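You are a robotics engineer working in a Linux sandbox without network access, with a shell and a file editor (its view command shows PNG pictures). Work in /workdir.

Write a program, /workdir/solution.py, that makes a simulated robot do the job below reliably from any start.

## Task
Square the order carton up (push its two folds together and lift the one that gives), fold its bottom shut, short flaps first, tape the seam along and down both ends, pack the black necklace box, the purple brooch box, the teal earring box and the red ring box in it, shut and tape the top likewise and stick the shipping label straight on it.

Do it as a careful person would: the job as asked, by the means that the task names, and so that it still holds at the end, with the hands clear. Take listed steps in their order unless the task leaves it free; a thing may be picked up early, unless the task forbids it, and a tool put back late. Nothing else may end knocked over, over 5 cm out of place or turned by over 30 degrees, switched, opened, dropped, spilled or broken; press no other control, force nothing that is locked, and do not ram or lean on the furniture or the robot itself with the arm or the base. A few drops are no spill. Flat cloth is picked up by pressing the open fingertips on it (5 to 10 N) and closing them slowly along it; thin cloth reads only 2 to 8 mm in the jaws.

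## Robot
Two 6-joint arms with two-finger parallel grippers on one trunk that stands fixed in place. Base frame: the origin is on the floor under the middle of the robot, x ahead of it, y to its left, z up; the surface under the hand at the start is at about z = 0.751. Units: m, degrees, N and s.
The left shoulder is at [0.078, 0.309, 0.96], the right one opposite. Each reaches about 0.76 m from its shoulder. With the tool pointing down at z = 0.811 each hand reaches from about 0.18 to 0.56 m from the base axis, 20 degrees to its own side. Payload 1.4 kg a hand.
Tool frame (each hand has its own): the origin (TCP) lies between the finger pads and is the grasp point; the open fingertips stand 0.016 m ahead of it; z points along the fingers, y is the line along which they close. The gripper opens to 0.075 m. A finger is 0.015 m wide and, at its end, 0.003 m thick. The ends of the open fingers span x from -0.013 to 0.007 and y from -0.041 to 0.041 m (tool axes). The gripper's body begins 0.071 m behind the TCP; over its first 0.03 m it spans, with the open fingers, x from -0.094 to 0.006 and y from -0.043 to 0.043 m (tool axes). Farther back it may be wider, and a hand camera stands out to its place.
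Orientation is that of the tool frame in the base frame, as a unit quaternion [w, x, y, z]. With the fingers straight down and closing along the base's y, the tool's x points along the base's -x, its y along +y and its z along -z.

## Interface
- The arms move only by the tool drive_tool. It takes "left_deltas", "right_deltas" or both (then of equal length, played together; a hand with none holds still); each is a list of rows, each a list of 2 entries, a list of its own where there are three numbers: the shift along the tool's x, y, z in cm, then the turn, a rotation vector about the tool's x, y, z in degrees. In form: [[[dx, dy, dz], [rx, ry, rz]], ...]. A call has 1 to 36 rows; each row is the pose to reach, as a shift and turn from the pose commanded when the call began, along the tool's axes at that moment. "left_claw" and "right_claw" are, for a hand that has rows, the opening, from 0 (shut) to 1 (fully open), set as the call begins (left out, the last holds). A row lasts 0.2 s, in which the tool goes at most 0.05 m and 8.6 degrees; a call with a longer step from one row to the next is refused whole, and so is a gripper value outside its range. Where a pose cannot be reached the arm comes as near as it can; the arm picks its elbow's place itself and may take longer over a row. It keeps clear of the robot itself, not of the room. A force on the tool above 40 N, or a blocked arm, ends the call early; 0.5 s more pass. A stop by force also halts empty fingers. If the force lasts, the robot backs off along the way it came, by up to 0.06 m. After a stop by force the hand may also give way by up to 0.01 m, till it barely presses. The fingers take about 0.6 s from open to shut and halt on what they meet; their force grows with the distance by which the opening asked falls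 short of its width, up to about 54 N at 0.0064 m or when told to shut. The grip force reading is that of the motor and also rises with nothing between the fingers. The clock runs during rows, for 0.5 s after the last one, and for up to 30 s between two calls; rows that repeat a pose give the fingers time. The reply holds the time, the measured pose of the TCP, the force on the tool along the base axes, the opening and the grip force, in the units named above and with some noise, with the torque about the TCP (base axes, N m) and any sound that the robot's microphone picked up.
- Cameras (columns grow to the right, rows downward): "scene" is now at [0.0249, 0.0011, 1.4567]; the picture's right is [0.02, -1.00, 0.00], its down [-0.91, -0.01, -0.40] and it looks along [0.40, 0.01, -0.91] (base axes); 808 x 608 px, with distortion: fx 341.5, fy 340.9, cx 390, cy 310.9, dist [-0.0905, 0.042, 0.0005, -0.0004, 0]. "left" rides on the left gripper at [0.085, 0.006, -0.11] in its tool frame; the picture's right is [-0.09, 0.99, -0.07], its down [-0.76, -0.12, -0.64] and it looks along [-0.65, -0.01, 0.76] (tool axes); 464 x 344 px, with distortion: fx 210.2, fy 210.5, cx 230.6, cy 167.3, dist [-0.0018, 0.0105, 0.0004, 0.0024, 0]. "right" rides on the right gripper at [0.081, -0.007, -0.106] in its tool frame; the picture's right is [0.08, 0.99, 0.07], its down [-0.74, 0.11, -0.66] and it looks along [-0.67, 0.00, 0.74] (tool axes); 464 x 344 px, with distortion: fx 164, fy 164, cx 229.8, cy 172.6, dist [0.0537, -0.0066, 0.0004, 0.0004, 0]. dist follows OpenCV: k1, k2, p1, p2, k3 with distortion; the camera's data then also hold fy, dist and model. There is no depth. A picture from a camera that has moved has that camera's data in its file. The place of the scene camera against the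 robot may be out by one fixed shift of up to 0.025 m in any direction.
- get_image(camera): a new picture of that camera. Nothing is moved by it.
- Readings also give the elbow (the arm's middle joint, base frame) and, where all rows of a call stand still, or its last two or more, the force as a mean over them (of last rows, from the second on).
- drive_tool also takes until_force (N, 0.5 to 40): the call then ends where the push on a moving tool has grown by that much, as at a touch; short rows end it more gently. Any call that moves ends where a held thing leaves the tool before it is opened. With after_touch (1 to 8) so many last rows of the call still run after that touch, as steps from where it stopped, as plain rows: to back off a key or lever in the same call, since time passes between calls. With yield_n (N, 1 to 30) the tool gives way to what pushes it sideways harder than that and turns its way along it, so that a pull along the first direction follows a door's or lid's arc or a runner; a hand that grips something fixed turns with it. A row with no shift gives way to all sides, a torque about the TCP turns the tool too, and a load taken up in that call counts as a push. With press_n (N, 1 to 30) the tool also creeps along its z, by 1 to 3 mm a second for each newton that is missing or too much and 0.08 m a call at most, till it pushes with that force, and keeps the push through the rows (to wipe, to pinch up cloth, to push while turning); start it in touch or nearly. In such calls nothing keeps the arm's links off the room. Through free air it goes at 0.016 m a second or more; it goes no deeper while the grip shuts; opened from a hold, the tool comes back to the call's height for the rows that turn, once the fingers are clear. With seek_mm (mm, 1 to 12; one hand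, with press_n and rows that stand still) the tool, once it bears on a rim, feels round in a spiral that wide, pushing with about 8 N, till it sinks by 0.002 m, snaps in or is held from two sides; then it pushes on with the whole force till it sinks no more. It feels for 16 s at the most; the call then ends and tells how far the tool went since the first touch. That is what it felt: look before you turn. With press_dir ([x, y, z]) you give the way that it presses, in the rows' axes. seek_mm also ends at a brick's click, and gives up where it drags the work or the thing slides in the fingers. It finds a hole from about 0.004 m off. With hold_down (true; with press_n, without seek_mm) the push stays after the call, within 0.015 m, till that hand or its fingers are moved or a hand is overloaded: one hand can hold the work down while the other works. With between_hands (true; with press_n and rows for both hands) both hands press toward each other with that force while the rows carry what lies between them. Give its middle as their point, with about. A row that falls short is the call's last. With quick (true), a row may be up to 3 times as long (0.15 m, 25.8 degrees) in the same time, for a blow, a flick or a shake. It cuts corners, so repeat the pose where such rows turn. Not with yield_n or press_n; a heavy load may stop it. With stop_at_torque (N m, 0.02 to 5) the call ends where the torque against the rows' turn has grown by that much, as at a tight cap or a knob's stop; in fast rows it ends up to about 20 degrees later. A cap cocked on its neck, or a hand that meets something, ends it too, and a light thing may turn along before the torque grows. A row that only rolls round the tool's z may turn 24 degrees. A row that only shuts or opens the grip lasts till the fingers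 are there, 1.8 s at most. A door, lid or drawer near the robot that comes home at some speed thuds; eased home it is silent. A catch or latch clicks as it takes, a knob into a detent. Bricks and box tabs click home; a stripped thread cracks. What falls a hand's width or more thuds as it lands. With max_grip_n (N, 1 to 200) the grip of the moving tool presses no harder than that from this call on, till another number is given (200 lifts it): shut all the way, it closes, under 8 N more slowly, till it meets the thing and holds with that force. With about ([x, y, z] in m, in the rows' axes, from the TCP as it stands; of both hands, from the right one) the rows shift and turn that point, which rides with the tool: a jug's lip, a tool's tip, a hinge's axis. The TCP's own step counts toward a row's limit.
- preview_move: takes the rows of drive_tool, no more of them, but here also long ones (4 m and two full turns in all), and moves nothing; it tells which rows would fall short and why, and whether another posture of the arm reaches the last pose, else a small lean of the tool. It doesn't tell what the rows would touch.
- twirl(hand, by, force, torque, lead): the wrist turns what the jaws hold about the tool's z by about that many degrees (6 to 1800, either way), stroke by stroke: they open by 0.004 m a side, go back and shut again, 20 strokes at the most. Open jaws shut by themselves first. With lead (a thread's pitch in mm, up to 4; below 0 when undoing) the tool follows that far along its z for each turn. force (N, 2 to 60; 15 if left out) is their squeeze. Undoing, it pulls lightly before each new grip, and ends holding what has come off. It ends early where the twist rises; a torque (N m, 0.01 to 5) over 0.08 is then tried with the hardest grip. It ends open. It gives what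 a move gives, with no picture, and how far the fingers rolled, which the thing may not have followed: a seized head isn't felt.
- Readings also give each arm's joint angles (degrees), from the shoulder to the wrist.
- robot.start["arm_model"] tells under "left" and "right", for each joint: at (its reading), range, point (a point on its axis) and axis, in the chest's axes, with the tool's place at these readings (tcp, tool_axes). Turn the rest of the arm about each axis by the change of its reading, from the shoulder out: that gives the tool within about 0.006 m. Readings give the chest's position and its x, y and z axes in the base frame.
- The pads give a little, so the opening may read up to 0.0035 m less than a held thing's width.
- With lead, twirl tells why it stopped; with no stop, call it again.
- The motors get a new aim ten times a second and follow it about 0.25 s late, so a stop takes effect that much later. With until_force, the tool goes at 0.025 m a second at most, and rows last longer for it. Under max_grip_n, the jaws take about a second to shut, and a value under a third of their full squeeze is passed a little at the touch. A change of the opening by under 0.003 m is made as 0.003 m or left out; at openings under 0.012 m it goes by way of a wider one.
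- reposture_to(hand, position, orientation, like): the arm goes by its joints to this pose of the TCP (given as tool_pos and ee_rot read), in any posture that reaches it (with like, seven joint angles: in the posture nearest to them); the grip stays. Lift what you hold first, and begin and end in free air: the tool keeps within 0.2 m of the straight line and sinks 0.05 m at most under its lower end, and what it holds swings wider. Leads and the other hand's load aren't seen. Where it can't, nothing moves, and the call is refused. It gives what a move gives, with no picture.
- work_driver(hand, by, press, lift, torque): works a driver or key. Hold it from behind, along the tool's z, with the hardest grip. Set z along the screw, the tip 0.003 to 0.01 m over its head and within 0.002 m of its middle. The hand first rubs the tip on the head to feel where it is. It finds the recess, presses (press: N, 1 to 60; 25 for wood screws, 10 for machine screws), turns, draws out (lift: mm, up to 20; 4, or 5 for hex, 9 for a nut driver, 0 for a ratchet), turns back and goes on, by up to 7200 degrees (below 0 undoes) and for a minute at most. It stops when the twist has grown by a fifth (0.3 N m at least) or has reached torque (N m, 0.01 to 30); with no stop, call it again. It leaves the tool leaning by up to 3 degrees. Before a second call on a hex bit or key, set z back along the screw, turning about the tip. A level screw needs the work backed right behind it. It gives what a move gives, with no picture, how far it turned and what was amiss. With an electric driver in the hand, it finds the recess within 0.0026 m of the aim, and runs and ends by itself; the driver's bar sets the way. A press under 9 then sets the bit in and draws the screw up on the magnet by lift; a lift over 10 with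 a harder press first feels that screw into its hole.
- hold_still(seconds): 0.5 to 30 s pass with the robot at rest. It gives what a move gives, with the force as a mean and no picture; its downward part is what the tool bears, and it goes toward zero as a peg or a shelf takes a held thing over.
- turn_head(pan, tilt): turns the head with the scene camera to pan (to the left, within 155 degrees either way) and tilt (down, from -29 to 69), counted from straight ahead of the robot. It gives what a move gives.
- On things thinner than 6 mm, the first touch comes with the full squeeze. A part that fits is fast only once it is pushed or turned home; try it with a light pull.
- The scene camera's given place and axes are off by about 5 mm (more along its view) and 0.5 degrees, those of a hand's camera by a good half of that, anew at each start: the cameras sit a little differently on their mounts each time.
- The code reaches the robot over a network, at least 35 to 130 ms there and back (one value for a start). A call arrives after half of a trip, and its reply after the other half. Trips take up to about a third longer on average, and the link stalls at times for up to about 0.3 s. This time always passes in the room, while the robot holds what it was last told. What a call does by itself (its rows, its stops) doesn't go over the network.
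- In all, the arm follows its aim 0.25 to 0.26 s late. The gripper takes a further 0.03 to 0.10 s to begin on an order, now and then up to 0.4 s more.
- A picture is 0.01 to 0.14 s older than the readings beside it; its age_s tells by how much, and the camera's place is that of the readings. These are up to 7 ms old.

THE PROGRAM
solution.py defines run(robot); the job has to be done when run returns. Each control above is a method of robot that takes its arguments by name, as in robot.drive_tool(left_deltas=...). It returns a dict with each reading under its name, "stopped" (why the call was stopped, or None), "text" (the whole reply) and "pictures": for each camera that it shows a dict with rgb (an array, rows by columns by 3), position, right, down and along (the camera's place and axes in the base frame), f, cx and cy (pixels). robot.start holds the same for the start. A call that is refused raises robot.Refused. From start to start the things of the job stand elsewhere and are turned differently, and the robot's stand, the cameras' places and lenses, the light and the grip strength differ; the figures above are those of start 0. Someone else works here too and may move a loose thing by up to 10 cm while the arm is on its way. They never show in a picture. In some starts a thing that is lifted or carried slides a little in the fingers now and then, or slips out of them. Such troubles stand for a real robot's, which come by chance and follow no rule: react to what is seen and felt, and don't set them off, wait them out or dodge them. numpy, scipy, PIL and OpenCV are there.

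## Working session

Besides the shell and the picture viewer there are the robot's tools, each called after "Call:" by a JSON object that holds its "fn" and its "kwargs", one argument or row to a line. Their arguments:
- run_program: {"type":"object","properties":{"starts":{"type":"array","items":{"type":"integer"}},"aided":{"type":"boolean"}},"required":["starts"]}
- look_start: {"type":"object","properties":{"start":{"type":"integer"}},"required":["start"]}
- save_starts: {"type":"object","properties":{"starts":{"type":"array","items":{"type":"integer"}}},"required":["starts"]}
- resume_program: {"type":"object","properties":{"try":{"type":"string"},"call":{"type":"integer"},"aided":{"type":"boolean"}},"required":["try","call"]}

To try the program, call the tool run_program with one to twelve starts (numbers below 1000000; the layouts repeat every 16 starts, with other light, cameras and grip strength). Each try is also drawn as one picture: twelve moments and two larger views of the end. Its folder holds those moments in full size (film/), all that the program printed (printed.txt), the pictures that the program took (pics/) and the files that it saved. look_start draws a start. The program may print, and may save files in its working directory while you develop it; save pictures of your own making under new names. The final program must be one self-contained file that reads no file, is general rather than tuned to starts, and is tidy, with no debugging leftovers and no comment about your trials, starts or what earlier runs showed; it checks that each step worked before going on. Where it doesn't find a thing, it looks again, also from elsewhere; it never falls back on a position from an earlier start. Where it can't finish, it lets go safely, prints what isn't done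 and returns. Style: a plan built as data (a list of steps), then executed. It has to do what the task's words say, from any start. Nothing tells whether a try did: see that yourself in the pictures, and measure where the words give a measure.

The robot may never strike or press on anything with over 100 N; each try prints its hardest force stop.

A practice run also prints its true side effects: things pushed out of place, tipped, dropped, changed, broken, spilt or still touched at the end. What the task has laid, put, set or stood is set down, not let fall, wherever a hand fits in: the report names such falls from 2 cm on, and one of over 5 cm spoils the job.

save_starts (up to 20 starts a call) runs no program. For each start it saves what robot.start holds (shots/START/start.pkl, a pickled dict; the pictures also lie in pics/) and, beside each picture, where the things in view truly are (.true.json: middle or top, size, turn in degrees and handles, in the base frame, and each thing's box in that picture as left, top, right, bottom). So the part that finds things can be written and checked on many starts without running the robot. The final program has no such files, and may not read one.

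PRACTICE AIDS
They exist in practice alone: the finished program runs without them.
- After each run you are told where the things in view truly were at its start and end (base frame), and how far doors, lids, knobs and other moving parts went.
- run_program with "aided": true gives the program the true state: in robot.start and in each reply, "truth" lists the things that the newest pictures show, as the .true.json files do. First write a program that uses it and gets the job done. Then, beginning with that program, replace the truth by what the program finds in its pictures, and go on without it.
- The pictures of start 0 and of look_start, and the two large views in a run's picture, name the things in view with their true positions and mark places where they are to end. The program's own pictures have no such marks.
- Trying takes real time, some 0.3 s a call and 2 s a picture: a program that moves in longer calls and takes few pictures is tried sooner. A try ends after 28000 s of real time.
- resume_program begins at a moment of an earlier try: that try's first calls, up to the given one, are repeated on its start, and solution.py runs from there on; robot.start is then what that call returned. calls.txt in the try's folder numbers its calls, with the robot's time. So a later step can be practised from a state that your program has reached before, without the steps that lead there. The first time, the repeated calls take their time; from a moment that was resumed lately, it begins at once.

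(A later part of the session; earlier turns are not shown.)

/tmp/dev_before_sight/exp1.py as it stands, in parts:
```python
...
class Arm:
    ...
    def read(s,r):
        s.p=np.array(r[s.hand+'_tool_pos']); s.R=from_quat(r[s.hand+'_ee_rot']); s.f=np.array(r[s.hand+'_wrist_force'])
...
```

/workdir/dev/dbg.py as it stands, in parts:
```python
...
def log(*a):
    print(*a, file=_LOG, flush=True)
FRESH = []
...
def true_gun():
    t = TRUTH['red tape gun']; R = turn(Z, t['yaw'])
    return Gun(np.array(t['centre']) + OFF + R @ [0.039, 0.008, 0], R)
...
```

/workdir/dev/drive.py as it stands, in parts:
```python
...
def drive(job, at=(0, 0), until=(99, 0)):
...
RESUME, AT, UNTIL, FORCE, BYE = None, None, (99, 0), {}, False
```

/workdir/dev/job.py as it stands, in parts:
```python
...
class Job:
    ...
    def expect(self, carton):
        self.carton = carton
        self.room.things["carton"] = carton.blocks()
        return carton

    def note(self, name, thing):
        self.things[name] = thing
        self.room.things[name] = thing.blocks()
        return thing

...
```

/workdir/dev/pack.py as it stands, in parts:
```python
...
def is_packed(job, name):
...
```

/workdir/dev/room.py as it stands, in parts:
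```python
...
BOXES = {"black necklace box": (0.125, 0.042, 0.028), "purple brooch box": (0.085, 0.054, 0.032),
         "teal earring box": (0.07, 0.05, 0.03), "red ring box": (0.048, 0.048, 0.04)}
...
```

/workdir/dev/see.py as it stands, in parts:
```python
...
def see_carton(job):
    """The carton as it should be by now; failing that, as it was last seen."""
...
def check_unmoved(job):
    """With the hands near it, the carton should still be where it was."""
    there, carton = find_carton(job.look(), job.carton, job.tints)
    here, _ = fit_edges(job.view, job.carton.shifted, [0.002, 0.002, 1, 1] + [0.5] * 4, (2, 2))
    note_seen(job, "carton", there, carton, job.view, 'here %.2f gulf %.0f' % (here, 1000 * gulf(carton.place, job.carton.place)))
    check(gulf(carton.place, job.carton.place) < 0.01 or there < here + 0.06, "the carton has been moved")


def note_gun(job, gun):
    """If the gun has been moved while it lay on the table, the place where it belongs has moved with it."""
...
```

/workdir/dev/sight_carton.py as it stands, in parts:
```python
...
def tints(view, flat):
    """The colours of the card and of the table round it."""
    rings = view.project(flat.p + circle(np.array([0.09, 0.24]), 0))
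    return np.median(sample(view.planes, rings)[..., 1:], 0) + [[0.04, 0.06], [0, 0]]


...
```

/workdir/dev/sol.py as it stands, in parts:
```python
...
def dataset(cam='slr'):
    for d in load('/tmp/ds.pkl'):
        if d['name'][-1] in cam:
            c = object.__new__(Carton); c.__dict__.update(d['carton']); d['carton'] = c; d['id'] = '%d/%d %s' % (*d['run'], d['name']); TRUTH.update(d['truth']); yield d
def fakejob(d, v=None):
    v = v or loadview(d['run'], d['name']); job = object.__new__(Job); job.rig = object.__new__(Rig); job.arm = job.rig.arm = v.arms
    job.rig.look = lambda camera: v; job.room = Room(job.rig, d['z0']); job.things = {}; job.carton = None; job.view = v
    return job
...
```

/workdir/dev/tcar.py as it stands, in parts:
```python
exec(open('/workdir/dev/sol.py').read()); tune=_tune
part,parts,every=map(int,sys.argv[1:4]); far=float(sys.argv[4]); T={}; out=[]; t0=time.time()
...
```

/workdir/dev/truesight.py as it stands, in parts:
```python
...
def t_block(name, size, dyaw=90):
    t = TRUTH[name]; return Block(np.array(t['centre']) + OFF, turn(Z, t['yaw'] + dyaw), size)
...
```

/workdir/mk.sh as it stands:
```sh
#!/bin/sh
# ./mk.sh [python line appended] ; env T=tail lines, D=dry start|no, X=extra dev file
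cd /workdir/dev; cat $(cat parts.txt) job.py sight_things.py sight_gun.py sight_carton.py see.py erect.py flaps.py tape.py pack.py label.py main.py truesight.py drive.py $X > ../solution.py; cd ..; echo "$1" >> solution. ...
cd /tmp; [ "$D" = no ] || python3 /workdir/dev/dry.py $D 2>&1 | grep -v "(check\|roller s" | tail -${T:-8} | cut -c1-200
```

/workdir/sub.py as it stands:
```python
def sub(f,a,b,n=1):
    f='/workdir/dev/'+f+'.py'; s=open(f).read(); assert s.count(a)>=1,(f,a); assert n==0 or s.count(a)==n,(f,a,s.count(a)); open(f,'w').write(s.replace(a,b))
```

View /workdir/v/m.png

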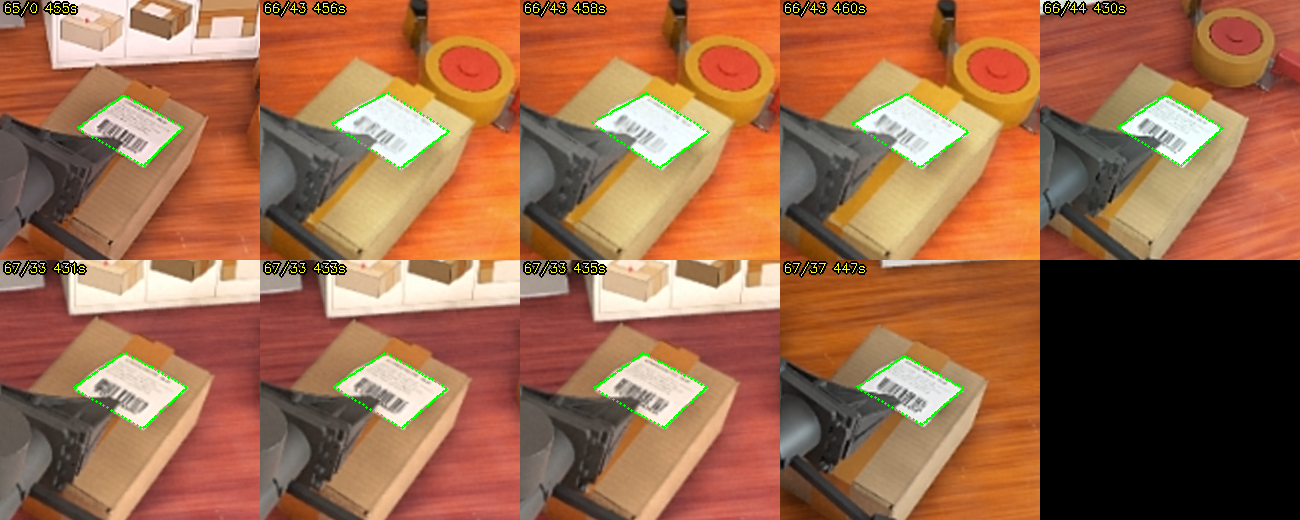

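Call:
{"fn": "run_program", "kwargs": {
  "starts": [40,41,42,45,46,47],
  "aided": true
}}

```text
start 40: the program crashed; ended at 41 s after 48 calls; force stops 0; side effects: none; picture: runs/068_start40/film.png
truly, at the start (base frame, m): order carton middle [0.362, -0.164, 0.757], turned -109.0 degrees; black necklace box middle [0.324, 0.234, 0.769], turned 12.0 degrees; order carton inside top [0.322, -0.15, 0.831], turned -109.0 degrees; purple brooch box middle [0.278, 0.08, 0.771], turned -103.0 degrees; teal earring box middle [0.394, 0.107, 0.77], turned -87.0 degrees; red ring box middle [0.402, 0.187, 0.775], turned -79.0 degrees; shipping label middle [0.527, 0.104, 0.83], turned -89.0 degrees; order carton left bottom flap middle [0.297, -0.106, 0.763], turned to 0.0 degrees (shut 90.0, open 0.0); order carton front bottom flap middle [0.283, -0.136, 0.757], turned to 0.0 degrees (shut 90.0, open 0.0); order carton left wall middle [0.373, -0.133, 0.763], turned to 2.0 degrees (shut 90.0, open 0.0); order carton back bottom flap middle [0.235, -0.273, 0.765], turned to 0.0 degrees (shut 90.0, open 0.0); order carton back wall middle [0.314, -0.3, 0.765], turned to 178.0 degrees (shut 90.0, open 0.0); order carton left top flap middle [0.449, -0.159, 0.763], turned to 0.0 degrees (shut 90.0, open 0.0); order carton front top flap middle [0.442, -0.191, 0.757], turned to 0.0 degrees (shut 90.0, open 0.0); label feeder middle [0.553, 0.105, 0.793], turned -89.0 degrees; order carton back top flap middle [0.394, -0.328, 0.765], turned to 0.0 degrees (shut 90.0, open 0.0)
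truly, at the end (base frame, m): black necklace box middle [0.324, 0.234, 0.769], turned 12.0 degrees; order carton inside top [0.322, -0.15, 0.831], turned -109.0 degrees; purple brooch box middle [0.278, 0.08, 0.771], turned -103.0 degrees; teal earring box middle [0.394, 0.107, 0.77], turned -87.0 degrees; red ring box middle [0.402, 0.187, 0.775], turned -79.0 degrees; shipping label middle [0.527, 0.104, 0.83], turned -89.0 degrees; order slip middle [0.487, 0.38, 0.755], turned -99.0 degrees; flower brooch middle [0.481, 0.504, 0.76], turned -178.0 degrees; order carton right top flap middle [0.38, -0.358, 0.759], turned to -0.0 degrees (shut 90.0, open 0.0); order carton back wall middle [0.314, -0.3, 0.765], turned to 178.0 degrees (shut 90.0, open 0.0); order carton back top flap middle [0.394, -0.328, 0.765], turned to 0.0 degrees (shut 90.0, open 0.0); red tape gun middle [0.485, -0.463, 0.784], turned 15.0 degrees; order carton back bottom flap middle [0.235, -0.273, 0.765], turned to 0.0 degrees (shut 90.0, open 0.0); bead bracelet middle [0.497, 0.604, 0.761]; gift box lid middle [0.611, 0.504, 0.782], turned -175.0 degrees; gift box middle [0.611, 0.504, 0.77], turned -175.0 degrees
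truly, parts that move: order carton left bottom flap turns from 90 (shut) to 0 (open) degrees: 0 at the start, 0 to 0 on the way, 0 at the end; order carton front bottom flap turns from 90 (shut) to 0 (open) degrees: 0 at the start, 0 to 0 on the way, 0 at the end; order carton left wall turns from 90 (shut) to 0 (open) degrees: 2 at the start, 2 to 2 on the way, 2 at the end; order carton back bottom flap turns from 90 (shut) to 0 (open) degrees: 0 at the start, 0 to 0 on the way, 0 at the end; order carton back wall turns from 90 (shut) to 0 (open) degrees: 178 at the start, 178 to 178 on the way, 178 at the end; order carton left top flap turns from 90 (shut) to 0 (open) degrees: 0 at the start, 0 to 0 on the way, 0 at the end; order carton front top flap turns from 90 (shut) to 0 (open) degrees: 0 at the start, 0 to 0 on the way, 0 at the end; order carton back top flap turns from 90 (shut) to 0 (open) degrees: 0 at the start, 0 to 0 on the way, 0 at the end
Traceback (most recent call last):
  File "solution.py", line 2739, in run
    drive(job, AT or at, UNTIL)
    ~~~~~^^^^^^^^^^^^^^^^^^^^^^
  File "solution.py", line 2729, in drive
    if not attempt(job, Step(step.what, [wrap(k, i, a) for i, a in enumerate(step.actions)], wrap(k, None, step.worked))):
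           ~~~~~~~^^^^^^^^^^^^^^^^^^^^^^^^^^^^^^^^^^^^^^^^^^^^^^^^^^^^^^^^^^^^^^^^^^^^^^^^^^^^^^^^^^^^^^^^^^^^^^^^^^^^^^^
  File "solution.py", line 2618, in attempt
    action(job)
    ~~~~~~^^^^^
  File "solution.py", line 2722, in wrapped
    if i is not None: mark(job, '%s %.1f s' % (name, time.process_time() - t), (k, i + 1))
                      ~~~~^^^^^^^^^^^^^^^^^^^^^^^^^^^^^^^^^^^^^^^^^^^^^^^^^^^^^^^^^^^^^^^^
  File "solution.py", line 2675, in mark
    checkpoint(job.rig, name, z0=job.room.level, at=at, job=enc({k: v for k, v in job.__dict__.items() if k not in ('rig', 'arm', 'room')}), room={k: v for k, v in job.room.__dict__.items() if k != 'rig'})
    ~~~~~~~~~~^^^^^^^^^^^^^^^^^^^^^^^^^^^^^^^^^^^^^^^^^^^^^^^^^^^^^^^^^^^^^^^^^^^^^^^^^^^^^^^^^^^^^^^^^^^^^^^^^^^^^^^^^^^^^^^^^^^^^^^^^^^^^^^^^^^^^^^^^^^^^^^^^^^^^^^^^^^^^^^^^^^^^^^^^^^^^^^^^^^^^^^^^^^^^^^
  File "solution.py", line 1116, in checkpoint
    pickle.dump(dict(n=_N[0], mount=rig.mount, seat=rig.seat, arms={h: dict(a.__dict__, kin=None) for h, a in rig.arm.items()}, truth=TRUTH, extra=extra), open('ck%d.pk' % _N[0], 'wb'))
    ~~~~~~~~~~~^^^^^^^^^^^^^^^^^^^^^^^^^^^^^^^^^^^^^^^^^^^^^^^^^^^^^^^^^^^^^^^^^^^^^^^^^^^^^^^^^^^^^^^^^^^^^^^^^^^^^^^^^^^^^^^^^^^^^^^^^^^^^^^^^^^^^^^^^^^^^^^^^^^^^^^^^^^^^^^^^^^^^^^^^^
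_pickle.PicklingError: Can't pickle <class '<run_path>.View'>: import of module '<run_path>' failed

start 41: the program crashed; ended at 39 s after 48 calls; force stops 0; side effects: none; picture: runs/068_start41/film.png
truly, at the start (base frame, m): black necklace box middle [0.378, 0.259, 0.759], turned -107.0 degrees; order carton inside top [0.454, -0.065, 0.82], turned -124.0 degrees; purple brooch box middle [0.32, 0.173, 0.761], turned -134.0 degrees; teal earring box middle [0.445, 0.169, 0.76], turned -94.0 degrees; red ring box middle [0.499, 0.29, 0.765], turned -102.0 degrees; shipping label middle [0.582, 0.181, 0.82], turned -88.0 degrees; order carton back bottom flap middle [0.339, -0.162, 0.755], turned to 0.0 degrees (shut 90.0, open 0.0); order carton right bottom flap middle [0.324, -0.191, 0.749], turned to -0.0 degrees (shut 90.0, open 0.0); order carton front bottom flap middle [0.419, -0.041, 0.746], turned to 0.0 degrees (shut 90.0, open 0.0); order carton left bottom flap middle [0.44, -0.016, 0.752], turned to 0.0 degrees (shut 90.0, open 0.0); order carton back wall middle [0.409, -0.209, 0.755], turned to 178.0 degrees (shut 90.0, open 0.0); order carton left wall middle [0.507, -0.061, 0.752], turned to 2.0 degrees (shut 90.0, open 0.0); order carton back top flap middle [0.479, -0.255, 0.755], turned to 0.0 degrees (shut 90.0, open 0.0); order carton front top flap middle [0.559, -0.135, 0.746], turned to 0.0 degrees (shut 90.0, open 0.0); order carton left top flap middle [0.575, -0.106, 0.752], turned to 0.0 degrees (shut 90.0, open 0.0); label feeder middle [0.608, 0.182, 0.782], turned -88.0 degrees
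truly, at the end (base frame, m): order carton middle [0.489, -0.088, 0.746], turned -124.0 degrees; black necklace box middle [0.378, 0.259, 0.759], turned -107.0 degrees; order carton inside top [0.454, -0.065, 0.82], turned -124.0 degrees; purple brooch box middle [0.32, 0.173, 0.761], turned -134.0 degrees; teal earring box middle [0.445, 0.169, 0.76], turned -94.0 degrees; red ring box middle [0.499, 0.29, 0.765], turned -102.0 degrees; shipping label middle [0.582, 0.181, 0.82], turned -88.0 degrees; order slip middle [0.583, 0.473, 0.745], turned -90.0 degrees; flower brooch middle [0.577, 0.583, 0.749], turned -180.0 degrees; order carton right top flap middle [0.458, -0.28, 0.749], turned to -0.0 degrees (shut 90.0, open 0.0); red tape gun middle [0.548, -0.391, 0.774], turned 27.0 degrees; order carton back wall middle [0.409, -0.209, 0.755], turned to 178.0 degrees (shut 90.0, open 0.0); order carton back top flap middle [0.479, -0.255, 0.755], turned to 0.0 degrees (shut 90.0, open 0.0); label feeder middle [0.608, 0.182, 0.782], turned -88.0 degrees
truly, parts that move: order carton back bottom flap turns from 90 (shut) to 0 (open) degrees: 0 at the start, 0 to 0 on the way, 0 at the end; order carton right bottom flap turns from 90 (shut) to 0 (open) degrees: -0 at the start, -0 to -0 on the way, -0 at the end; order carton front bottom flap turns from 90 (shut) to 0 (open) degrees: 0 at the start, 0 to 0 on the way, 0 at the end; order carton left bottom flap turns from 90 (shut) to 0 (open) degrees: 0 at the start, 0 to 0 on the way, 0 at the end; order carton back wall turns from 90 (shut) to 0 (open) degrees: 178 at the start, 178 to 178 on the way, 178 at the end; order carton left wall turns from 90 (shut) to 0 (open) degrees: 2 at the start, 2 to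 2 on the way, 2 at the end; order carton back top flap turns from 90 (shut) to 0 (open) degrees: 0 at the start, 0 to 0 on the way, 0 at the end; order carton front top flap turns from 90 (shut) to 0 (open) degrees: 0 at the start, 0 to 0 on the way, 0 at the end
Traceback (most recent call last):
  File "solution.py", line 2739, in run
    drive(job, AT or at, UNTIL)
    ~~~~~^^^^^^^^^^^^^^^^^^^^^^
  File "solution.py", line 2729, in drive
    if not attempt(job, Step(step.what, [wrap(k, i, a) for i, a in enumerate(step.actions)], wrap(k, None, step.worked))):
           ~~~~~~~^^^^^^^^^^^^^^^^^^^^^^^^^^^^^^^^^^^^^^^^^^^^^^^^^^^^^^^^^^^^^^^^^^^^^^^^^^^^^^^^^^^^^^^^^^^^^^^^^^^^^^^
  File "solution.py", line 2618, in attempt
    action(job)
    ~~~~~~^^^^^
  File "solution.py", line 2722, in wrapped
    if i is not None: mark(job, '%s %.1f s' % (name, time.process_time() - t), (k, i + 1))
                      ~~~~^^^^^^^^^^^^^^^^^^^^^^^^^^^^^^^^^^^^^^^^^^^^^^^^^^^^^^^^^^^^^^^^
  File "solution.py", line 2675, in mark
    checkpoint(job.rig, name, z0=job.room.level, at=at, job=enc({k: v for k, v in job.__dict__.items() if k not in ('rig', 'arm', 'room')}), room={k: v for k, v in job.room.__dict__.items() if k != 'rig'})
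    ~~~~~~~~~~^^^^^^^^^^^^^^^^^^^^^^^^^^^^^^^^^^^^^^^^^^^^^^^^^^^^^^^^^^^^^^^^^^^^^^^^^^^^^^^^^^^^^^^^^^^^^^^^^^^^^^^^^^^^^^^^^^^^^^^^^^^^^^^^^^^^^^^^^^^^^^^^^^^^^^^^^^^^^^^^^^^^^^^^^^^^^^^^^^^^^^^^^^^^^^^
  File "solution.py", line 1116, in checkpoint
    pickle.dump(dict(n=_N[0], mount=rig.mount, seat=rig.seat, arms={h: dict(a.__dict__, kin=None) for h, a in rig.arm.items()}, truth=TRUTH, extra=extra), open('ck%d.pk' % _N[0], 'wb'))
    ~~~~~~~~~~~^^^^^^^^^^^^^^^^^^^^^^^^^^^^^^^^^^^^^^^^^^^^^^^^^^^^^^^^^^^^^^^^^^^^^^^^^^^^^^^^^^^^^^^^^^^^^^^^^^^^^^^^^^^^^^^^^^^^^^^^^^^^^^^^^^^^^^^^^^^^^^^^^^^^^^^^^^^^^^^^^^^^^^^^^^
_pickle.PicklingError: Can't pickle <class '<run_path>.View'>: import of module '<run_path>' failed

start 42: the program crashed; ended at 40 s after 48 calls; force stops 0; side effects: none; picture: runs/068_start42/film.png
truly, at the start (base frame, m): order carton middle [0.531, -0.232, 0.758], turned -111.0 degrees; black necklace box middle [0.4, 0.118, 0.77], turned 75.0 degrees; order carton inside top [0.492, -0.217, 0.832], turned -111.0 degrees; purple brooch box middle [0.342, -0.016, 0.772], turned 149.0 degrees; teal earring box middle [0.52, -0.013, 0.771], turned -88.0 degrees; red ring box middle [0.525, 0.101, 0.776], turned -51.0 degrees; shipping label middle [0.628, -0.027, 0.831], turned -96.0 degrees; order carton front bottom flap middle [0.452, -0.201, 0.758], turned to 0.0 degrees (shut 90.0, open 0.0); order carton left bottom flap middle [0.468, -0.172, 0.764], turned to 0.0 degrees (shut 90.0, open 0.0); order carton back bottom flap middle [0.399, -0.336, 0.766], turned to 0.0 degrees (shut 90.0, open 0.0); order carton left wall middle [0.543, -0.202, 0.764], turned to 2.0 degrees (shut 90.0, open 0.0); order carton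 back wall middle [0.478, -0.367, 0.766], turned to 178.0 degrees (shut 90.0, open 0.0); order carton left top flap middle [0.618, -0.232, 0.764], turned to 0.0 degrees (shut 90.0, open 0.0); order carton front top flap middle [0.609, -0.263, 0.758], turned to 0.0 degrees (shut 90.0, open 0.0); order carton back top flap middle [0.556, -0.398, 0.766], turned to 0.0 degrees (shut 90.0, open 0.0); flower brooch middle [0.639, 0.374, 0.761], turned 174.0 degrees
truly, at the end (base frame, m): order carton middle [0.531, -0.232, 0.758], turned -111.0 degrees; black necklace box middle [0.4, 0.118, 0.77], turned 75.0 degrees; order carton inside top [0.492, -0.217, 0.832], turned -111.0 degrees; purple brooch box middle [0.342, -0.016, 0.772], turned 149.0 degrees; teal earring box middle [0.52, -0.013, 0.771], turned -88.0 degrees; red ring box middle [0.525, 0.101, 0.776], turned -51.0 degrees; shipping label middle [0.628, -0.027, 0.831], turned -96.0 degrees; order carton back bottom flap middle [0.399, -0.336, 0.766], turned to 0.0 degrees (shut 90.0, open 0.0); red tape gun middle [0.499, -0.57, 0.785], turned -3.0 degrees; order carton back wall middle [0.478, -0.367, 0.766], turned to 178.0 degrees (shut 90.0, open 0.0); order carton back top flap middle [0.556, -0.398, 0.766], turned to 0.0 degrees (shut 90.0, open 0.0); flower brooch middle [0.639, 0.374, 0.761], turned 174.0 degrees; bead bracelet middle [0.67, 0.471, 0.762]; order carton front bottom flap middle [0.452, -0.201, 0.758], turned to 0.0 degrees (shut 90.0, open 0.0); order slip middle [0.635, 0.253, 0.756], turned -50.0 degrees
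truly, parts that move: order carton front bottom flap turns from 90 (shut) to 0 (open) degrees: 0 at the start, 0 to 0 on the way, 0 at the end; order carton left bottom flap turns from 90 (shut) to 0 (open) degrees: 0 at the start, 0 to 0 on the way, 0 at the end; order carton back bottom flap turns from 90 (shut) to 0 (open) degrees: 0 at the start, 0 to 0 on the way, 0 at the end; order carton left wall turns from 90 (shut) to 0 (open) degrees: 2 at the start, 2 to 2 on the way, 2 at the end; order carton back wall turns from 90 (shut) to 0 (open) degrees: 178 at the start, 178 to 178 on the way, 178 at the end; order carton left top flap turns from 90 (shut) to 0 (open) degrees: 0 at the start, 0 to 0 on the way, 0 at the end; order carton front top flap turns from 90 (shut) to 0 (open) degrees: 0 at the start, 0 to 0 on the way, 0 at the end; order carton back top flap turns from 90 (shut) to 0 (open) degrees: 0 at the start, 0 to 0 on the way, 0 at the end
Traceback (most recent call last):
  File "solution.py", line 2739, in run
    drive(job, AT or at, UNTIL)
    ~~~~~^^^^^^^^^^^^^^^^^^^^^^
  File "solution.py", line 2729, in drive
    if not attempt(job, Step(step.what, [wrap(k, i, a) for i, a in enumerate(step.actions)], wrap(k, None, step.worked))):
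           ~~~~~~~^^^^^^^^^^^^^^^^^^^^^^^^^^^^^^^^^^^^^^^^^^^^^^^^^^^^^^^^^^^^^^^^^^^^^^^^^^^^^^^^^^^^^^^^^^^^^^^^^^^^^^^
  File "solution.py", line 2618, in attempt
    action(job)
    ~~~~~~^^^^^
  File "solution.py", line 2722, in wrapped
    if i is not None: mark(job, '%s %.1f s' % (name, time.process_time() - t), (k, i + 1))
                      ~~~~^^^^^^^^^^^^^^^^^^^^^^^^^^^^^^^^^^^^^^^^^^^^^^^^^^^^^^^^^^^^^^^^
  File "solution.py", line 2675, in mark
    checkpoint(job.rig, name, z0=job.room.level, at=at, job=enc({k: v for k, v in job.__dict__.items() if k not in ('rig', 'arm', 'room')}), room={k: v for k, v in job.room.__dict__.items() if k != 'rig'})
    ~~~~~~~~~~^^^^^^^^^^^^^^^^^^^^^^^^^^^^^^^^^^^^^^^^^^^^^^^^^^^^^^^^^^^^^^^^^^^^^^^^^^^^^^^^^^^^^^^^^^^^^^^^^^^^^^^^^^^^^^^^^^^^^^^^^^^^^^^^^^^^^^^^^^^^^^^^^^^^^^^^^^^^^^^^^^^^^^^^^^^^^^^^^^^^^^^^^^^^^^^
  File "solution.py", line 1116, in checkpoint
    pickle.dump(dict(n=_N[0], mount=rig.mount, seat=rig.seat, arms={h: dict(a.__dict__, kin=None) for h, a in rig.arm.items()}, truth=TRUTH, extra=extra), open('ck%d.pk' % _N[0], 'wb'))
    ~~~~~~~~~~~^^^^^^^^^^^^^^^^^^^^^^^^^^^^^^^^^^^^^^^^^^^^^^^^^^^^^^^^^^^^^^^^^^^^^^^^^^^^^^^^^^^^^^^^^^^^^^^^^^^^^^^^^^^^^^^^^^^^^^^^^^^^^^^^^^^^^^^^^^^^^^^^^^^^^^^^^^^^^^^^^^^^^^^^^^
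_pickle.PicklingError: Can't pickle <class '<run_path>.View'>: import of module '<run_path>' failed

start 45: the program crashed; ended at 37 s after 48 calls; force stops 0; side effects: none; picture: runs/068_start45/film.png
truly, at the start (base frame, m): black necklace box middle [0.342, 0.292, 0.762], turned 154.0 degrees; order carton inside top [0.433, -0.049, 0.824], turned -109.0 degrees; purple brooch box middle [0.351, 0.145, 0.764], turned -119.0 degrees; teal earring box middle [0.481, 0.152, 0.763], turned -81.0 degrees; red ring box middle [0.465, 0.256, 0.768], turned -65.0 degrees; shipping label middle [0.593, 0.178, 0.824], turned -82.0 degrees; order carton back bottom flap middle [0.346, -0.173, 0.758], turned to 0.0 degrees (shut 90.0, open 0.0); order carton front bottom flap middle [0.393, -0.036, 0.75], turned to 0.0 degrees (shut 90.0, open 0.0); order carton left bottom flap middle [0.406, -0.006, 0.756], turned to 0.0 degrees (shut 90.0, open 0.0); order carton right bottom flap middle [0.339, -0.205, 0.752], turned to -0.0 degrees (shut 90.0, open 0.0); order carton back wall middle [0.426, -0.2, 0.758], turned to 178.0 degrees (shut 90.0, open 0.0); order carton left wall middle [0.483, -0.032, 0.756], turned to 2.0 degrees (shut 90.0, open 0.0); order carton back top flap middle [0.506, -0.227, 0.758], turned to 0.0 degrees (shut 90.0, open 0.0); order carton front top flap middle [0.552, -0.089, 0.75], turned to 0.0 degrees (shut 90.0, open 0.0); order carton left top flap middle [0.559, -0.057, 0.756], turned to 0.0 degrees (shut 90.0, open 0.0); label feeder middle [0.619, 0.181, 0.786], turned -82.0 degrees
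truly, at the end (base frame, m): order carton middle [0.472, -0.063, 0.75], turned -109.0 degrees; black necklace box middle [0.342, 0.292, 0.762], turned 154.0 degrees; order carton inside top [0.433, -0.049, 0.824], turned -109.0 degrees; purple brooch box middle [0.351, 0.145, 0.764], turned -119.0 degrees; teal earring box middle [0.481, 0.152, 0.763], turned -81.0 degrees; red ring box middle [0.465, 0.256, 0.768], turned -65.0 degrees; shipping label middle [0.593, 0.178, 0.824], turned -82.0 degrees; order slip middle [0.563, 0.461, 0.749], turned -134.0 degrees; flower brooch middle [0.538, 0.578, 0.753], turned -173.0 degrees; order carton right wall middle [0.416, -0.231, 0.752], turned to 2.0 degrees (shut 90.0, open 0.0); order carton back bottom flap middle [0.346, -0.173, 0.758], turned to 0.0 degrees (shut 90.0, open 0.0); order carton right top flap middle [0.492, -0.257, 0.752], turned to -0.0 degrees (shut 90.0, open 0.0); order carton back wall middle [0.426, -0.2, 0.758], turned to 178.0 degrees (shut 90.0, open 0.0); bead bracelet middle [0.546, 0.68, 0.755]; order carton back top flap middle [0.506, -0.227, 0.758], turned to 0.0 degrees (shut 90.0, open 0.0)
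truly, parts that move: order carton back bottom flap turns from 90 (shut) to 0 (open) degrees: 0 at the start, 0 to 0 on the way, 0 at the end; order carton front bottom flap turns from 90 (shut) to 0 (open) degrees: 0 at the start, 0 to 0 on the way, 0 at the end; order carton left bottom flap turns from 90 (shut) to 0 (open) degrees: 0 at the start, 0 to 0 on the way, 0 at the end; order carton right bottom flap turns from 90 (shut) to 0 (open) degrees: -0 at the start, -0 to -0 on the way, -0 at the end; order carton back wall turns from 90 (shut) to 0 (open) degrees: 178 at the start, 178 to 178 on the way, 178 at the end; order carton left wall turns from 90 (shut) to 0 (open) degrees: 2 at the start, 2 to 2 on the way, 2 at the end; order carton back top flap turns from 90 (shut) to 0 (open) degrees: 0 at the start, 0 to 0 on the way, 0 at the end; order carton front top flap turns from 90 (shut) to 0 (open) degrees: 0 at the start, 0 to 0 on the way, 0 at the end
Traceback (most recent call last):
  File "solution.py", line 2739, in run
    drive(job, AT or at, UNTIL)
    ~~~~~^^^^^^^^^^^^^^^^^^^^^^
  File "solution.py", line 2729, in drive
    if not attempt(job, Step(step.what, [wrap(k, i, a) for i, a in enumerate(step.actions)], wrap(k, None, step.worked))):
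           ~~~~~~~^^^^^^^^^^^^^^^^^^^^^^^^^^^^^^^^^^^^^^^^^^^^^^^^^^^^^^^^^^^^^^^^^^^^^^^^^^^^^^^^^^^^^^^^^^^^^^^^^^^^^^^
  File "solution.py", line 2618, in attempt
    action(job)
    ~~~~~~^^^^^
  File "solution.py", line 2722, in wrapped
    if i is not None: mark(job, '%s %.1f s' % (name, time.process_time() - t), (k, i + 1))
                      ~~~~^^^^^^^^^^^^^^^^^^^^^^^^^^^^^^^^^^^^^^^^^^^^^^^^^^^^^^^^^^^^^^^^
  File "solution.py", line 2675, in mark
    checkpoint(job.rig, name, z0=job.room.level, at=at, job=enc({k: v for k, v in job.__dict__.items() if k not in ('rig', 'arm', 'room')}), room={k: v for k, v in job.room.__dict__.items() if k != 'rig'})
    ~~~~~~~~~~^^^^^^^^^^^^^^^^^^^^^^^^^^^^^^^^^^^^^^^^^^^^^^^^^^^^^^^^^^^^^^^^^^^^^^^^^^^^^^^^^^^^^^^^^^^^^^^^^^^^^^^^^^^^^^^^^^^^^^^^^^^^^^^^^^^^^^^^^^^^^^^^^^^^^^^^^^^^^^^^^^^^^^^^^^^^^^^^^^^^^^^^^^^^^^^
  File "solution.py", line 1116, in checkpoint
    pickle.dump(dict(n=_N[0], mount=rig.mount, seat=rig.seat, arms={h: dict(a.__dict__, kin=None) for h, a in rig.arm.items()}, truth=TRUTH, extra=extra), open('ck%d.pk' % _N[0], 'wb'))
    ~~~~~~~~~~~^^^^^^^^^^^^^^^^^^^^^^^^^^^^^^^^^^^^^^^^^^^^^^^^^^^^^^^^^^^^^^^^^^^^^^^^^^^^^^^^^^^^^^^^^^^^^^^^^^^^^^^^^^^^^^^^^^^^^^^^^^^^^^^^^^^^^^^^^^^^^^^^^^^^^^^^^^^^^^^^^^^^^^^^^^
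_pickle.PicklingError: Can't pickle <class '<run_path>.View'>: import of module '<run_path>' failed

start 46: the program crashed; ended at 41 s after 48 calls; force stops 0; side effects: none; picture: runs/068_start46/film.png
truly, at the start (base frame, m): black necklace box middle [0.437, 0.129, 0.77], turned 14.0 degrees; order carton inside top [0.446, -0.202, 0.831], turned -106.0 degrees; purple brooch box middle [0.405, 0.022, 0.772], turned -95.0 degrees; teal earring box middle [0.542, 0.036, 0.771], turned -88.0 degrees; red ring box middle [0.607, 0.113, 0.776], turned -99.0 degrees; shipping label middle [0.685, -0.004, 0.831], turned -90.0 degrees; order carton back bottom flap middle [0.366, -0.33, 0.766], turned to 0.0 degrees (shut 90.0, open 0.0); order carton front bottom flap middle [0.405, -0.191, 0.757], turned to 0.0 degrees (shut 90.0, open 0.0); order carton left bottom flap middle [0.418, -0.16, 0.763], turned to 0.0 degrees (shut 90.0, open 0.0); order carton back wall middle [0.447, -0.353, 0.766], turned to 178.0 degrees (shut 90.0, open 0.0); order carton left wall middle [0.495, -0.182, 0.763], turned to 2.0 degrees (shut 90.0, open 0.0); order carton back top flap middle [0.529, -0.376, 0.766], turned to 0.0 degrees (shut 90.0, open 0.0); order carton front top flap middle [0.568, -0.236, 0.757], turned to 0.0 degrees (shut 90.0, open 0.0); order carton left top flap middle [0.573, -0.204, 0.763], turned to 0.0 degrees (shut 90.0, open 0.0); label feeder middle [0.711, -0.004, 0.793], turned -90.0 degrees
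truly, at the end (base frame, m): order carton middle [0.487, -0.214, 0.757], turned -106.0 degrees; black necklace box middle [0.437, 0.129, 0.77], turned 14.0 degrees; order carton inside top [0.446, -0.202, 0.831], turned -106.0 degrees; purple brooch box middle [0.405, 0.022, 0.772], turned -95.0 degrees; teal earring box middle [0.542, 0.036, 0.771], turned -88.0 degrees; red ring box middle [0.607, 0.113, 0.776], turned -99.0 degrees; shipping label middle [0.685, -0.004, 0.831], turned -90.0 degrees; order carton right bottom flap middle [0.361, -0.363, 0.76], turned to -0.0 degrees (shut 90.0, open 0.0); order carton back bottom flap middle [0.366, -0.33, 0.766], turned to 0.0 degrees (shut 90.0, open 0.0); order carton back wall middle [0.447, -0.353, 0.766], turned to 178.0 degrees (shut 90.0, open 0.0); red tape gun middle [0.539, -0.57, 0.785], turned 0.0 degrees; order carton back top flap middle [0.529, -0.376, 0.766], turned to 0.0 degrees (shut 90.0, open 0.0); order carton front bottom flap middle [0.405, -0.191, 0.757], turned to 0.0 degrees (shut 90.0, open 0.0)
truly, parts that move: order carton back bottom flap turns from 90 (shut) to 0 (open) degrees: 0 at the start, 0 to 0 on the way, 0 at the end; order carton front bottom flap turns from 90 (shut) to 0 (open) degrees: 0 at the start, 0 to 0 on the way, 0 at the end; order carton left bottom flap turns from 90 (shut) to 0 (open) degrees: 0 at the start, 0 to 0 on the way, 0 at the end; order carton back wall turns from 90 (shut) to 0 (open) degrees: 178 at the start, 178 to 178 on the way, 178 at the end; order carton left wall turns from 90 (shut) to 0 (open) degrees: 2 at the start, 2 to 2 on the way, 2 at the end; order carton back top flap turns from 90 (shut) to 0 (open) degrees: 0 at the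 start, 0 to 0 on the way, 0 at the end; order carton front top flap turns from 90 (shut) to 0 (open) degrees: 0 at the start, 0 to 0 on the way, 0 at the end; order carton left top flap turns from 90 (shut) to 0 (open) degrees: 0 at the start, 0 to 0 on the way, 0 at the end
Traceback (most recent call last):
  File "solution.py", line 2739, in run
    drive(job, AT or at, UNTIL)
    ~~~~~^^^^^^^^^^^^^^^^^^^^^^
  File "solution.py", line 2729, in drive
    if not attempt(job, Step(step.what, [wrap(k, i, a) for i, a in enumerate(step.actions)], wrap(k, None, step.worked))):
           ~~~~~~~^^^^^^^^^^^^^^^^^^^^^^^^^^^^^^^^^^^^^^^^^^^^^^^^^^^^^^^^^^^^^^^^^^^^^^^^^^^^^^^^^^^^^^^^^^^^^^^^^^^^^^^
  File "solution.py", line 2618, in attempt
    action(job)
    ~~~~~~^^^^^
  File "solution.py", line 2722, in wrapped
    if i is not None: mark(job, '%s %.1f s' % (name, time.process_time() - t), (k, i + 1))
                      ~~~~^^^^^^^^^^^^^^^^^^^^^^^^^^^^^^^^^^^^^^^^^^^^^^^^^^^^^^^^^^^^^^^^
  File "solution.py", line 2675, in mark
    checkpoint(job.rig, name, z0=job.room.level, at=at, job=enc({k: v for k, v in job.__dict__.items() if k not in ('rig', 'arm', 'room')}), room={k: v for k, v in job.room.__dict__.items() if k != 'rig'})
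    ~~~~~~~~~~^^^^^^^^^^^^^^^^^^^^^^^^^^^^^^^^^^^^^^^^^^^^^^^^^^^^^^^^^^^^^^^^^^^^^^^^^^^^^^^^^^^^^^^^^^^^^^^^^^^^^^^^^^^^^^^^^^^^^^^^^^^^^^^^^^^^^^^^^^^^^^^^^^^^^^^^^^^^^^^^^^^^^^^^^^^^^^^^^^^^^^^^^^^^^^^
  File "solution.py", line 1116, in checkpoint
    pickle.dump(dict(n=_N[0], mount=rig.mount, seat=rig.seat, arms={h: dict(a.__dict__, kin=None) for h, a in rig.arm.items()}, truth=TRUTH, extra=extra), open('ck%d.pk' % _N[0], 'wb'))
    ~~~~~~~~~~~^^^^^^^^^^^^^^^^^^^^^^^^^^^^^^^^^^^^^^^^^^^^^^^^^^^^^^^^^^^^^^^^^^^^^^^^^^^^^^^^^^^^^^^^^^^^^^^^^^^^^^^^^^^^^^^^^^^^^^^^^^^^^^^^^^^^^^^^^^^^^^^^^^^^^^^^^^^^^^^^^^^^^^^^^^
_pickle.PicklingError: Can't pickle <class '<run_path>.View'>: import of module '<run_path>' failed

start 47: the program crashed; ended at 41 s after 48 calls; force stops 0; side effects: none; picture: runs/068_start47/film.png
truly, at the start (base frame, m): order carton middle [0.456, -0.072, 0.743], turned -88.0 degrees; black necklace box middle [0.349, 0.254, 0.755], turned 80.0 degrees; order carton inside top [0.414, -0.074, 0.817], turned -88.0 degrees; purple brooch box middle [0.334, 0.165, 0.757], turned -141.0 degrees; teal earring box middle [0.449, 0.181, 0.756], turned -123.0 degrees; red ring box middle [0.473, 0.312, 0.761], turned -74.0 degrees; shipping label middle [0.594, 0.181, 0.816], turned -79.0 degrees; order carton front bottom flap middle [0.372, -0.075, 0.743], turned to 0.0 degrees (shut 90.0, open 0.0); order carton left bottom flap middle [0.374, -0.043, 0.749], turned to 0.0 degrees (shut 90.0, open 0.0); order carton back bottom flap middle [0.377, -0.22, 0.751], turned to 0.0 degrees (shut 90.0, open 0.0); order carton left wall middle [0.454, -0.04, 0.749], turned to 2.0 degrees (shut 90.0, open 0.0); order carton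 back wall middle [0.461, -0.217, 0.751], turned to 178.0 degrees (shut 90.0, open 0.0); order carton left top flap middle [0.535, -0.037, 0.749], turned to 0.0 degrees (shut 90.0, open 0.0); order carton front top flap middle [0.54, -0.069, 0.743], turned to 0.0 degrees (shut 90.0, open 0.0); order carton back top flap middle [0.545, -0.214, 0.751], turned to 0.0 degrees (shut 90.0, open 0.0); label feeder middle [0.62, 0.186, 0.779], turned -79.0 degrees
truly, at the end (base frame, m): order carton middle [0.456, -0.072, 0.743], turned -88.0 degrees; black necklace box middle [0.349, 0.254, 0.755], turned 80.0 degrees; order carton inside top [0.414, -0.074, 0.817], turned -88.0 degrees; purple brooch box middle [0.334, 0.165, 0.757], turned -141.0 degrees; teal earring box middle [0.449, 0.181, 0.756], turned -123.0 degrees; red ring box middle [0.473, 0.312, 0.761], turned -74.0 degrees; shipping label middle [0.594, 0.181, 0.816], turned -79.0 degrees; order slip middle [0.535, 0.469, 0.741], turned -84.0 degrees; flower brooch middle [0.518, 0.578, 0.746], turned -174.0 degrees; order carton right bottom flap middle [0.382, -0.253, 0.745], turned to -0.0 degrees (shut 90.0, open 0.0); order carton back bottom flap middle [0.377, -0.22, 0.751], turned to 0.0 degrees (shut 90.0, open 0.0); red tape gun middle [0.551, -0.396, 0.77], turned 28.0 degrees; order carton right wall middle [0.462, -0.25, 0.745], turned to 2.0 degrees (shut 90.0, open 0.0); bead bracelet middle [0.527, 0.679, 0.747]; order carton back wall middle [0.461, -0.217, 0.751], turned to 178.0 degrees (shut 90.0, open 0.0); gift box lid middle [0.648, 0.588, 0.768], turned -171.0 degrees
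truly, parts that move: order carton front bottom flap turns from 90 (shut) to 0 (open) degrees: 0 at the start, 0 to 0 on the way, 0 at the end; order carton left bottom flap turns from 90 (shut) to 0 (open) degrees: 0 at the start, 0 to 0 on the way, 0 at the end; order carton back bottom flap turns from 90 (shut) to 0 (open) degrees: 0 at the start, 0 to 0 on the way, 0 at the end; order carton left wall turns from 90 (shut) to 0 (open) degrees: 2 at the start, 2 to 2 on the way, 2 at the end; order carton back wall turns from 90 (shut) to 0 (open) degrees: 178 at the start, 178 to 178 on the way, 178 at the end; order carton left top flap turns from 90 (shut) to 0 (open) degrees: 0 at the start, 0 to 0 on the way, 0 at the end; order carton front top flap turns from 90 (shut) to 0 (open) degrees: 0 at the start, 0 to 0 on the way, 0 at the end; order carton back top flap turns from 90 (shut) to 0 (open) degrees: 0 at the start, 0 to 0 on the way, 0 at the end
Traceback (most recent call last):
  File "solution.py", line 2739, in run
    drive(job, AT or at, UNTIL)
    ~~~~~^^^^^^^^^^^^^^^^^^^^^^
  File "solution.py", line 2729, in drive
    if not attempt(job, Step(step.what, [wrap(k, i, a) for i, a in enumerate(step.actions)], wrap(k, None, step.worked))):
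           ~~~~~~~^^^^^^^^^^^^^^^^^^^^^^^^^^^^^^^^^^^^^^^^^^^^^^^^^^^^^^^^^^^^^^^^^^^^^^^^^^^^^^^^^^^^^^^^^^^^^^^^^^^^^^^
  File "solution.py", line 2618, in attempt
    action(job)
    ~~~~~~^^^^^
  File "solution.py", line 2722, in wrapped
    if i is not None: mark(job, '%s %.1f s' % (name, time.process_time() - t), (k, i + 1))
                      ~~~~^^^^^^^^^^^^^^^^^^^^^^^^^^^^^^^^^^^^^^^^^^^^^^^^^^^^^^^^^^^^^^^^
  File "solution.py", line 2675, in mark
    checkpoint(job.rig, name, z0=job.room.level, at=at, job=enc({k: v for k, v in job.__dict__.items() if k not in ('rig', 'arm', 'room')}), room={k: v for k, v in job.room.__dict__.items() if k != 'rig'})
    ~~~~~~~~~~^^^^^^^^^^^^^^^^^^^^^^^^^^^^^^^^^^^^^^^^^^^^^^^^^^^^^^^^^^^^^^^^^^^^^^^^^^^^^^^^^^^^^^^^^^^^^^^^^^^^^^^^^^^^^^^^^^^^^^^^^^^^^^^^^^^^^^^^^^^^^^^^^^^^^^^^^^^^^^^^^^^^^^^^^^^^^^^^^^^^^^^^^^^^^^^
  File "solution.py", line 1116, in checkpoint
    pickle.dump(dict(n=_N[0], mount=rig.mount, seat=rig.seat, arms={h: dict(a.__dict__, kin=None) for h, a in rig.arm.items()}, truth=TRUTH, extra=extra), open('ck%d.pk' % _N[0], 'wb'))
    ~~~~~~~~~~~^^^^^^^^^^^^^^^^^^^^^^^^^^^^^^^^^^^^^^^^^^^^^^^^^^^^^^^^^^^^^^^^^^^^^^^^^^^^^^^^^^^^^^^^^^^^^^^^^^^^^^^^^^^^^^^^^^^^^^^^^^^^^^^^^^^^^^^^^^^^^^^^^^^^^^^^^^^^^^^^^^^^^^^^^^
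_pickle.PicklingError: Can't pickle <class '<run_path>.View'>: import of module '<run_path>' failed
```

```bash
cd /workdir && cat > /tmp/e.py <<'EOF'
from sub import sub
sub('drive', "not in ('rig', 'arm', 'room')", "not in ('rig', 'arm', 'room', 'view')")
sub('drive', "    drive(job, AT or at, UNTIL)\n", """    try: drive(job, AT or at, UNTIL)
    except Exception as e:
        import traceback; log(traceback.format_exc()); print('CRASH', repr(e)[:200], [(f.name, f.lineno) for f in traceback.extract_tb(e.__traceback__)][4:])
""")
EOF
PYTHONPATH=. python3 /tmp/e.py; D=no ./mk.sh; grep -h SEE runs/068_start4[0157]/log.txt; cat > /tmp/t.py <<'EOF'
exec(open('/workdir/dev/sol.py').read()); tune=_tune
done=set()
for d in dataset('sr'):
    if d['run']!=(67,33) or not d['fresh'] or d['step'] in done and 'pack' not in d['step'] or d['name'][-1]=='r' and '5 1' not in d['step']: continue
    done.add(d['step']); job=fakejob(d); job.troubles=[]; job.gun_home=None; c=d['carton']; job.park=lambda *h: 1/0 if not h or 0 else None
    if d['name']=='039s': T=tints(job.view,c)
    job.tints=T; job.expect(job.note('carton',c)); note_gun(job,true_gun()); FRESH[:]=job.view.truth.values()
    for n in BOXES: job.note(n,t_block(n,BOXES[n]))
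    if 'pack' in d['step'] and '5 1' not in d['step']: continue
    t0=time.time(); print(d['name'],d['step'][:12],end='')
    try:
        if d['name'][-1]=='r': print(is_packed(job,'black necklace box')) if np.linalg.norm(job.things['black necklace box'].p-c.p)<.1 else print()
        elif len(done)%2: see_carton(job)
        else: check_unmoved(job)
    except Exception as e: print(repr(e))
EOF
time python3 /tmp/t.py | cut -c1-150
```

```text
  SEE flat carton s 0.55 [336 -231] y-109 sk2 [0 0 0 0] ERR [1 0 0] 0.3 sk-0 [0 0 0 0] 
  SEE label s 2.67 [523 105] y1 ERR [-1 0 0] -0.3 
  SEE tape gun s 0.99 [514 -440] y16 ERR [-3 4 0] 1.0 
  SEE black necklace box s 2.80 [321 235] y102 ERR [0 0 0] -0.0 
  SEE purple brooch box s 2.94 [276 81] y168 ERR [2 0 0] 1.1 
  SEE teal earring box s 3.20 [391 107] y4 ERR [0 -1 0] 0.9 
  SEE red ring box s 2.64 [399 187] y101 ERR [0 -1 0] 0.3 
  SEE flat carton s 0.56 [447 -149] y-124 sk2 [0 0 0 0] ERR [2 -1 -1] -0.0 sk0 [0 0 0 0] 
  SEE label s 2.68 [580 182] y2 ERR [1 1 -1] 0.2 
  SEE tape gun s 0.98 [574 -368] y28 ERR [-1 -2 -1] 1.0 
  SEE black necklace box s 2.87 [376 262] y163 ERR [1 3 -1] 0.3 
  SEE purple brooch box s 3.02 [318 175] y136 ERR [1 2 -1] 0.2 
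  SEE teal earring box s 2.95 [443 172] y176 ERR [2 2 -1] 0.2 
  SEE red ring box s 2.46 [496 293] y77 ERR [1 2 -1] -1.2 
  SEE flat carton s 0.55 [445 -130] y-108 sk2 [0 0 0 0] ERR [-1 1 0] 0.1 sk0 [0 0 0 0] 
  SEE label s 2.71 [588 178] y8 ERR [-1 0 -1] -0.0 
  SEE tape gun s 0.94 [638 -393] y11 ERR [-6 4 0] -0.0 
  SEE black necklace box s 2.94 [339 295] y64 ERR [0 2 0] -0.4 
  SEE purple brooch box s 3.03 [348 147] y151 ERR [1 2 0] -0.2 
  SEE teal earring box s 3.05 [476 153] y10 ERR [-1 0 0] 0.9 
  SEE red ring box s 2.96 [461 257] y116 ERR [-1 0 0] 0.7 
  SEE flat carton s 0.58 [455 -145] y-88 sk2 [0 0 0 0] ERR [1 -1 -2] -0.3 sk-0 [0 0 0 0] 
  SEE label s 2.48 [590 180] y11 ERR [0 -2 -2] -0.1 
  SEE tape gun s 0.94 [573 -370] y29 ERR [-5 0 -2] 1.0 
  SEE black necklace box s 2.70 [347 255] y170 ERR [1 0 -2] -0.4 
  SEE purple brooch box s 2.87 [331 166] y128 ERR [1 0 -2] -0.7 
  SEE teal earring box s 2.62 [446 180] y145 ERR [0 -1 -2] -2.2 
  SEE red ring box s 2.37 [470 311] y108 ERR [0 -2 -2] 2.2 Traceback (most recent call last):
  File "/tmp/t.py", line 7, in <module>
    job.tints=T; job.expect(job.note('carton',c)); note_gun(job,true_gun()); FRESH[:]=job.view.truth.values()
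              ^
NameError: name 'T' is not defined

real	0m0.542s
user	0m0.696s
sys	0m0.041s
```

```bash
cd /workdir && sed -i "s/ or not d\['fresh'\] or/ or not (d['fresh'] or d['name']=='039s') or/; s/    if d\['name'\]=='039s': T=tints(job.view,c)/    T=np.array([[.3,.5],[.7,.3]])/" /tmp/t.py && time python3 /tmp/t.py | cut -c1-150
```

```text
039s 0 0 look_aro  SEE carton s 0.64 [393 -266] y-89 sk2 [0 0 0 0] ERR [1 0 0] 0.2 sk0 [0 0 0 0] 
046s 1 0 place_fl  SEE carton s 0.60 [400 -228] y-96 sk2 [0 0 0 0] ERR [0 0 0] 0.2 sk0 [0 0 0 0] here 0.60 gulf 1
054s 1 1 open_car  SEE carton s 0.63 [444 -230] y-87 sk2 [0 0 0 -1] ERR [0 0 0] -0.1 sk-0 [0 0 0 -1] 
077s 2 0 stand_ca  SEE carton s 0.59 [410 -205] y-68 sk47 [0 0 1 0] ERR [3 0 0] -0.2 sk1 [0 0 1 0] here 0.57 gulf 3
088s 2 1 square_c  SEE carton s 0.59 [398 -163] y-93 sk83 [1 -1 -2 1] ERR [3 0 0] -0.3 sk1 [1 -1 -2 1] 
108s 3 0 fold_sho  SEE carton s 0.59 [397 -160] y-97 sk88 [-1 96 -2 96] ERR [3 0 0] -0.2 sk0 [-1 96 -2 96] here 0.56 gulf 3
116s 3 1 place_ca  SEE carton s 0.56 [416 -194] y-49 sk88 [-1 90 -2 87] ERR [2 -1 0] 1.3 sk-2 [-1 90 -2 87] 
138s 3 3 fold_lon  SEE carton s 0.59 [416 -197] y-52 sk89 [90 90 90 90] ERR [1 0 0] 0.2 sk1 [90 90 90 90] here 0.58 gulf 1
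190s 3 6 put_gun_  SEE carton s 0.50 [416 -199] y-52 sk89 [90 90 90 90] ERR [2 0 0] 0.2 sk1 [90 90 90 90] 
191s 3 7 check_sh  SEE carton s 0.50 [416 -199] y-52 sk88 [90 90 90 90] ERR [2 -1 0] 0.2 sk1 [90 90 90 90] here 0.49 gulf 2
209s 4 0 turn_car  SEE carton s 0.66 [495 -207] y170 sk92 [1 2 1 0] ERR [1 -1 0] -0.3 sk0 [1 2 1 0] 
217s 5 0 place_ca  SEE carton s 0.59 [421 -297] y102 sk92 [0 1 0 0] ERR [2 -1 0] 0.2 sk0 [0 1 0 0] here 0.58 gulf 2
218s 5 1 pack_box  SEE carton s 0.59 [421 -297] y102 sk92 [0 1 0 0] ERR [2 -1 0] 0.2 sk0 [0 1 0 0] 
229s 5 1 pack_box  SEE carton s 0.59 [421 -297] y103 sk92 [0 1 0 -1] ERR [2 -1 0] 0.2 sk0 [0 1 0 -1] 
230s 5 1 pack_box  SEE carton s 0.59 [421 -297] y103 sk92 [0 1 0 0] ERR [2 -1 0] 0.2 sk0 [0 1 0 0] 
232r 5 1 pack_box
248r 5 1 pack_box  SEE black necklace box r 2.26 [377 -277] y102 ERR [0 -1 -1] 0.4 
True
271s 7 0 place_ca  SEE carton s 0.60 [413 -298] y102 sk92 [1 1 1 0] ERR [2 -1 0] 0.5 sk0 [1 1 1 0] 
322s 9 0 place_ca  SEE carton s 0.59 [455 -215] y132 sk92 [-2 1 0 0] ERR [3 -1 0] 0.3 sk0 [-2 1 0 0] here 0.59 gulf 3
331s 9 1 fold_sho  SEE carton s 0.64 [453 -214] y132 sk92 [-2 75 1 66] ERR [1 -1 0] 0.2 sk0 [-2 75 1 66] 
346s 9 2 trap_sho  SEE carton s 0.61 [452 -214] y132 sk92 [33 90 1 81] ERR [1 0 0] 0.2 sk0 [33 90 1 81] here 0.61 gulf 1
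366s 9 3 fold_lon  SEE carton s 0.68 [451 -214] y132 sk93 [90 90 93 90] ERR [0 0 0] 0.3 sk1 [90 90 93 90] 
418s 9 6 put_gun_  SEE carton s 0.56 [452 -215] y132 sk92 [90 90 90 90] ERR [1 0 0] 0.2 sk0 [90 90 90 90] here 0.56 gulf 1
419s 9 7 check_sh  SEE carton s 0.56 [452 -215] y132 sk92 [90 90 90 90] ERR [1 0 0] 0.2 sk0 [90 90 90 90] 
420s 10 0 stick_l  SEE carton s 0.56 [452 -215] y132 sk92 [90 90 90 90] ERR [1 0 0] 0.2 sk0 [90 90 90 90] here 0.56 gulf 1
452s 11 0 straigh  SEE carton s 0.59 [452 -214] y132 sk92 [90 90 90 90] ERR [1 -1 0] 0.1 sk0 [90 90 90 90] 
real	0m22.522s
user	0m22.538s
sys	0m0.180s
```

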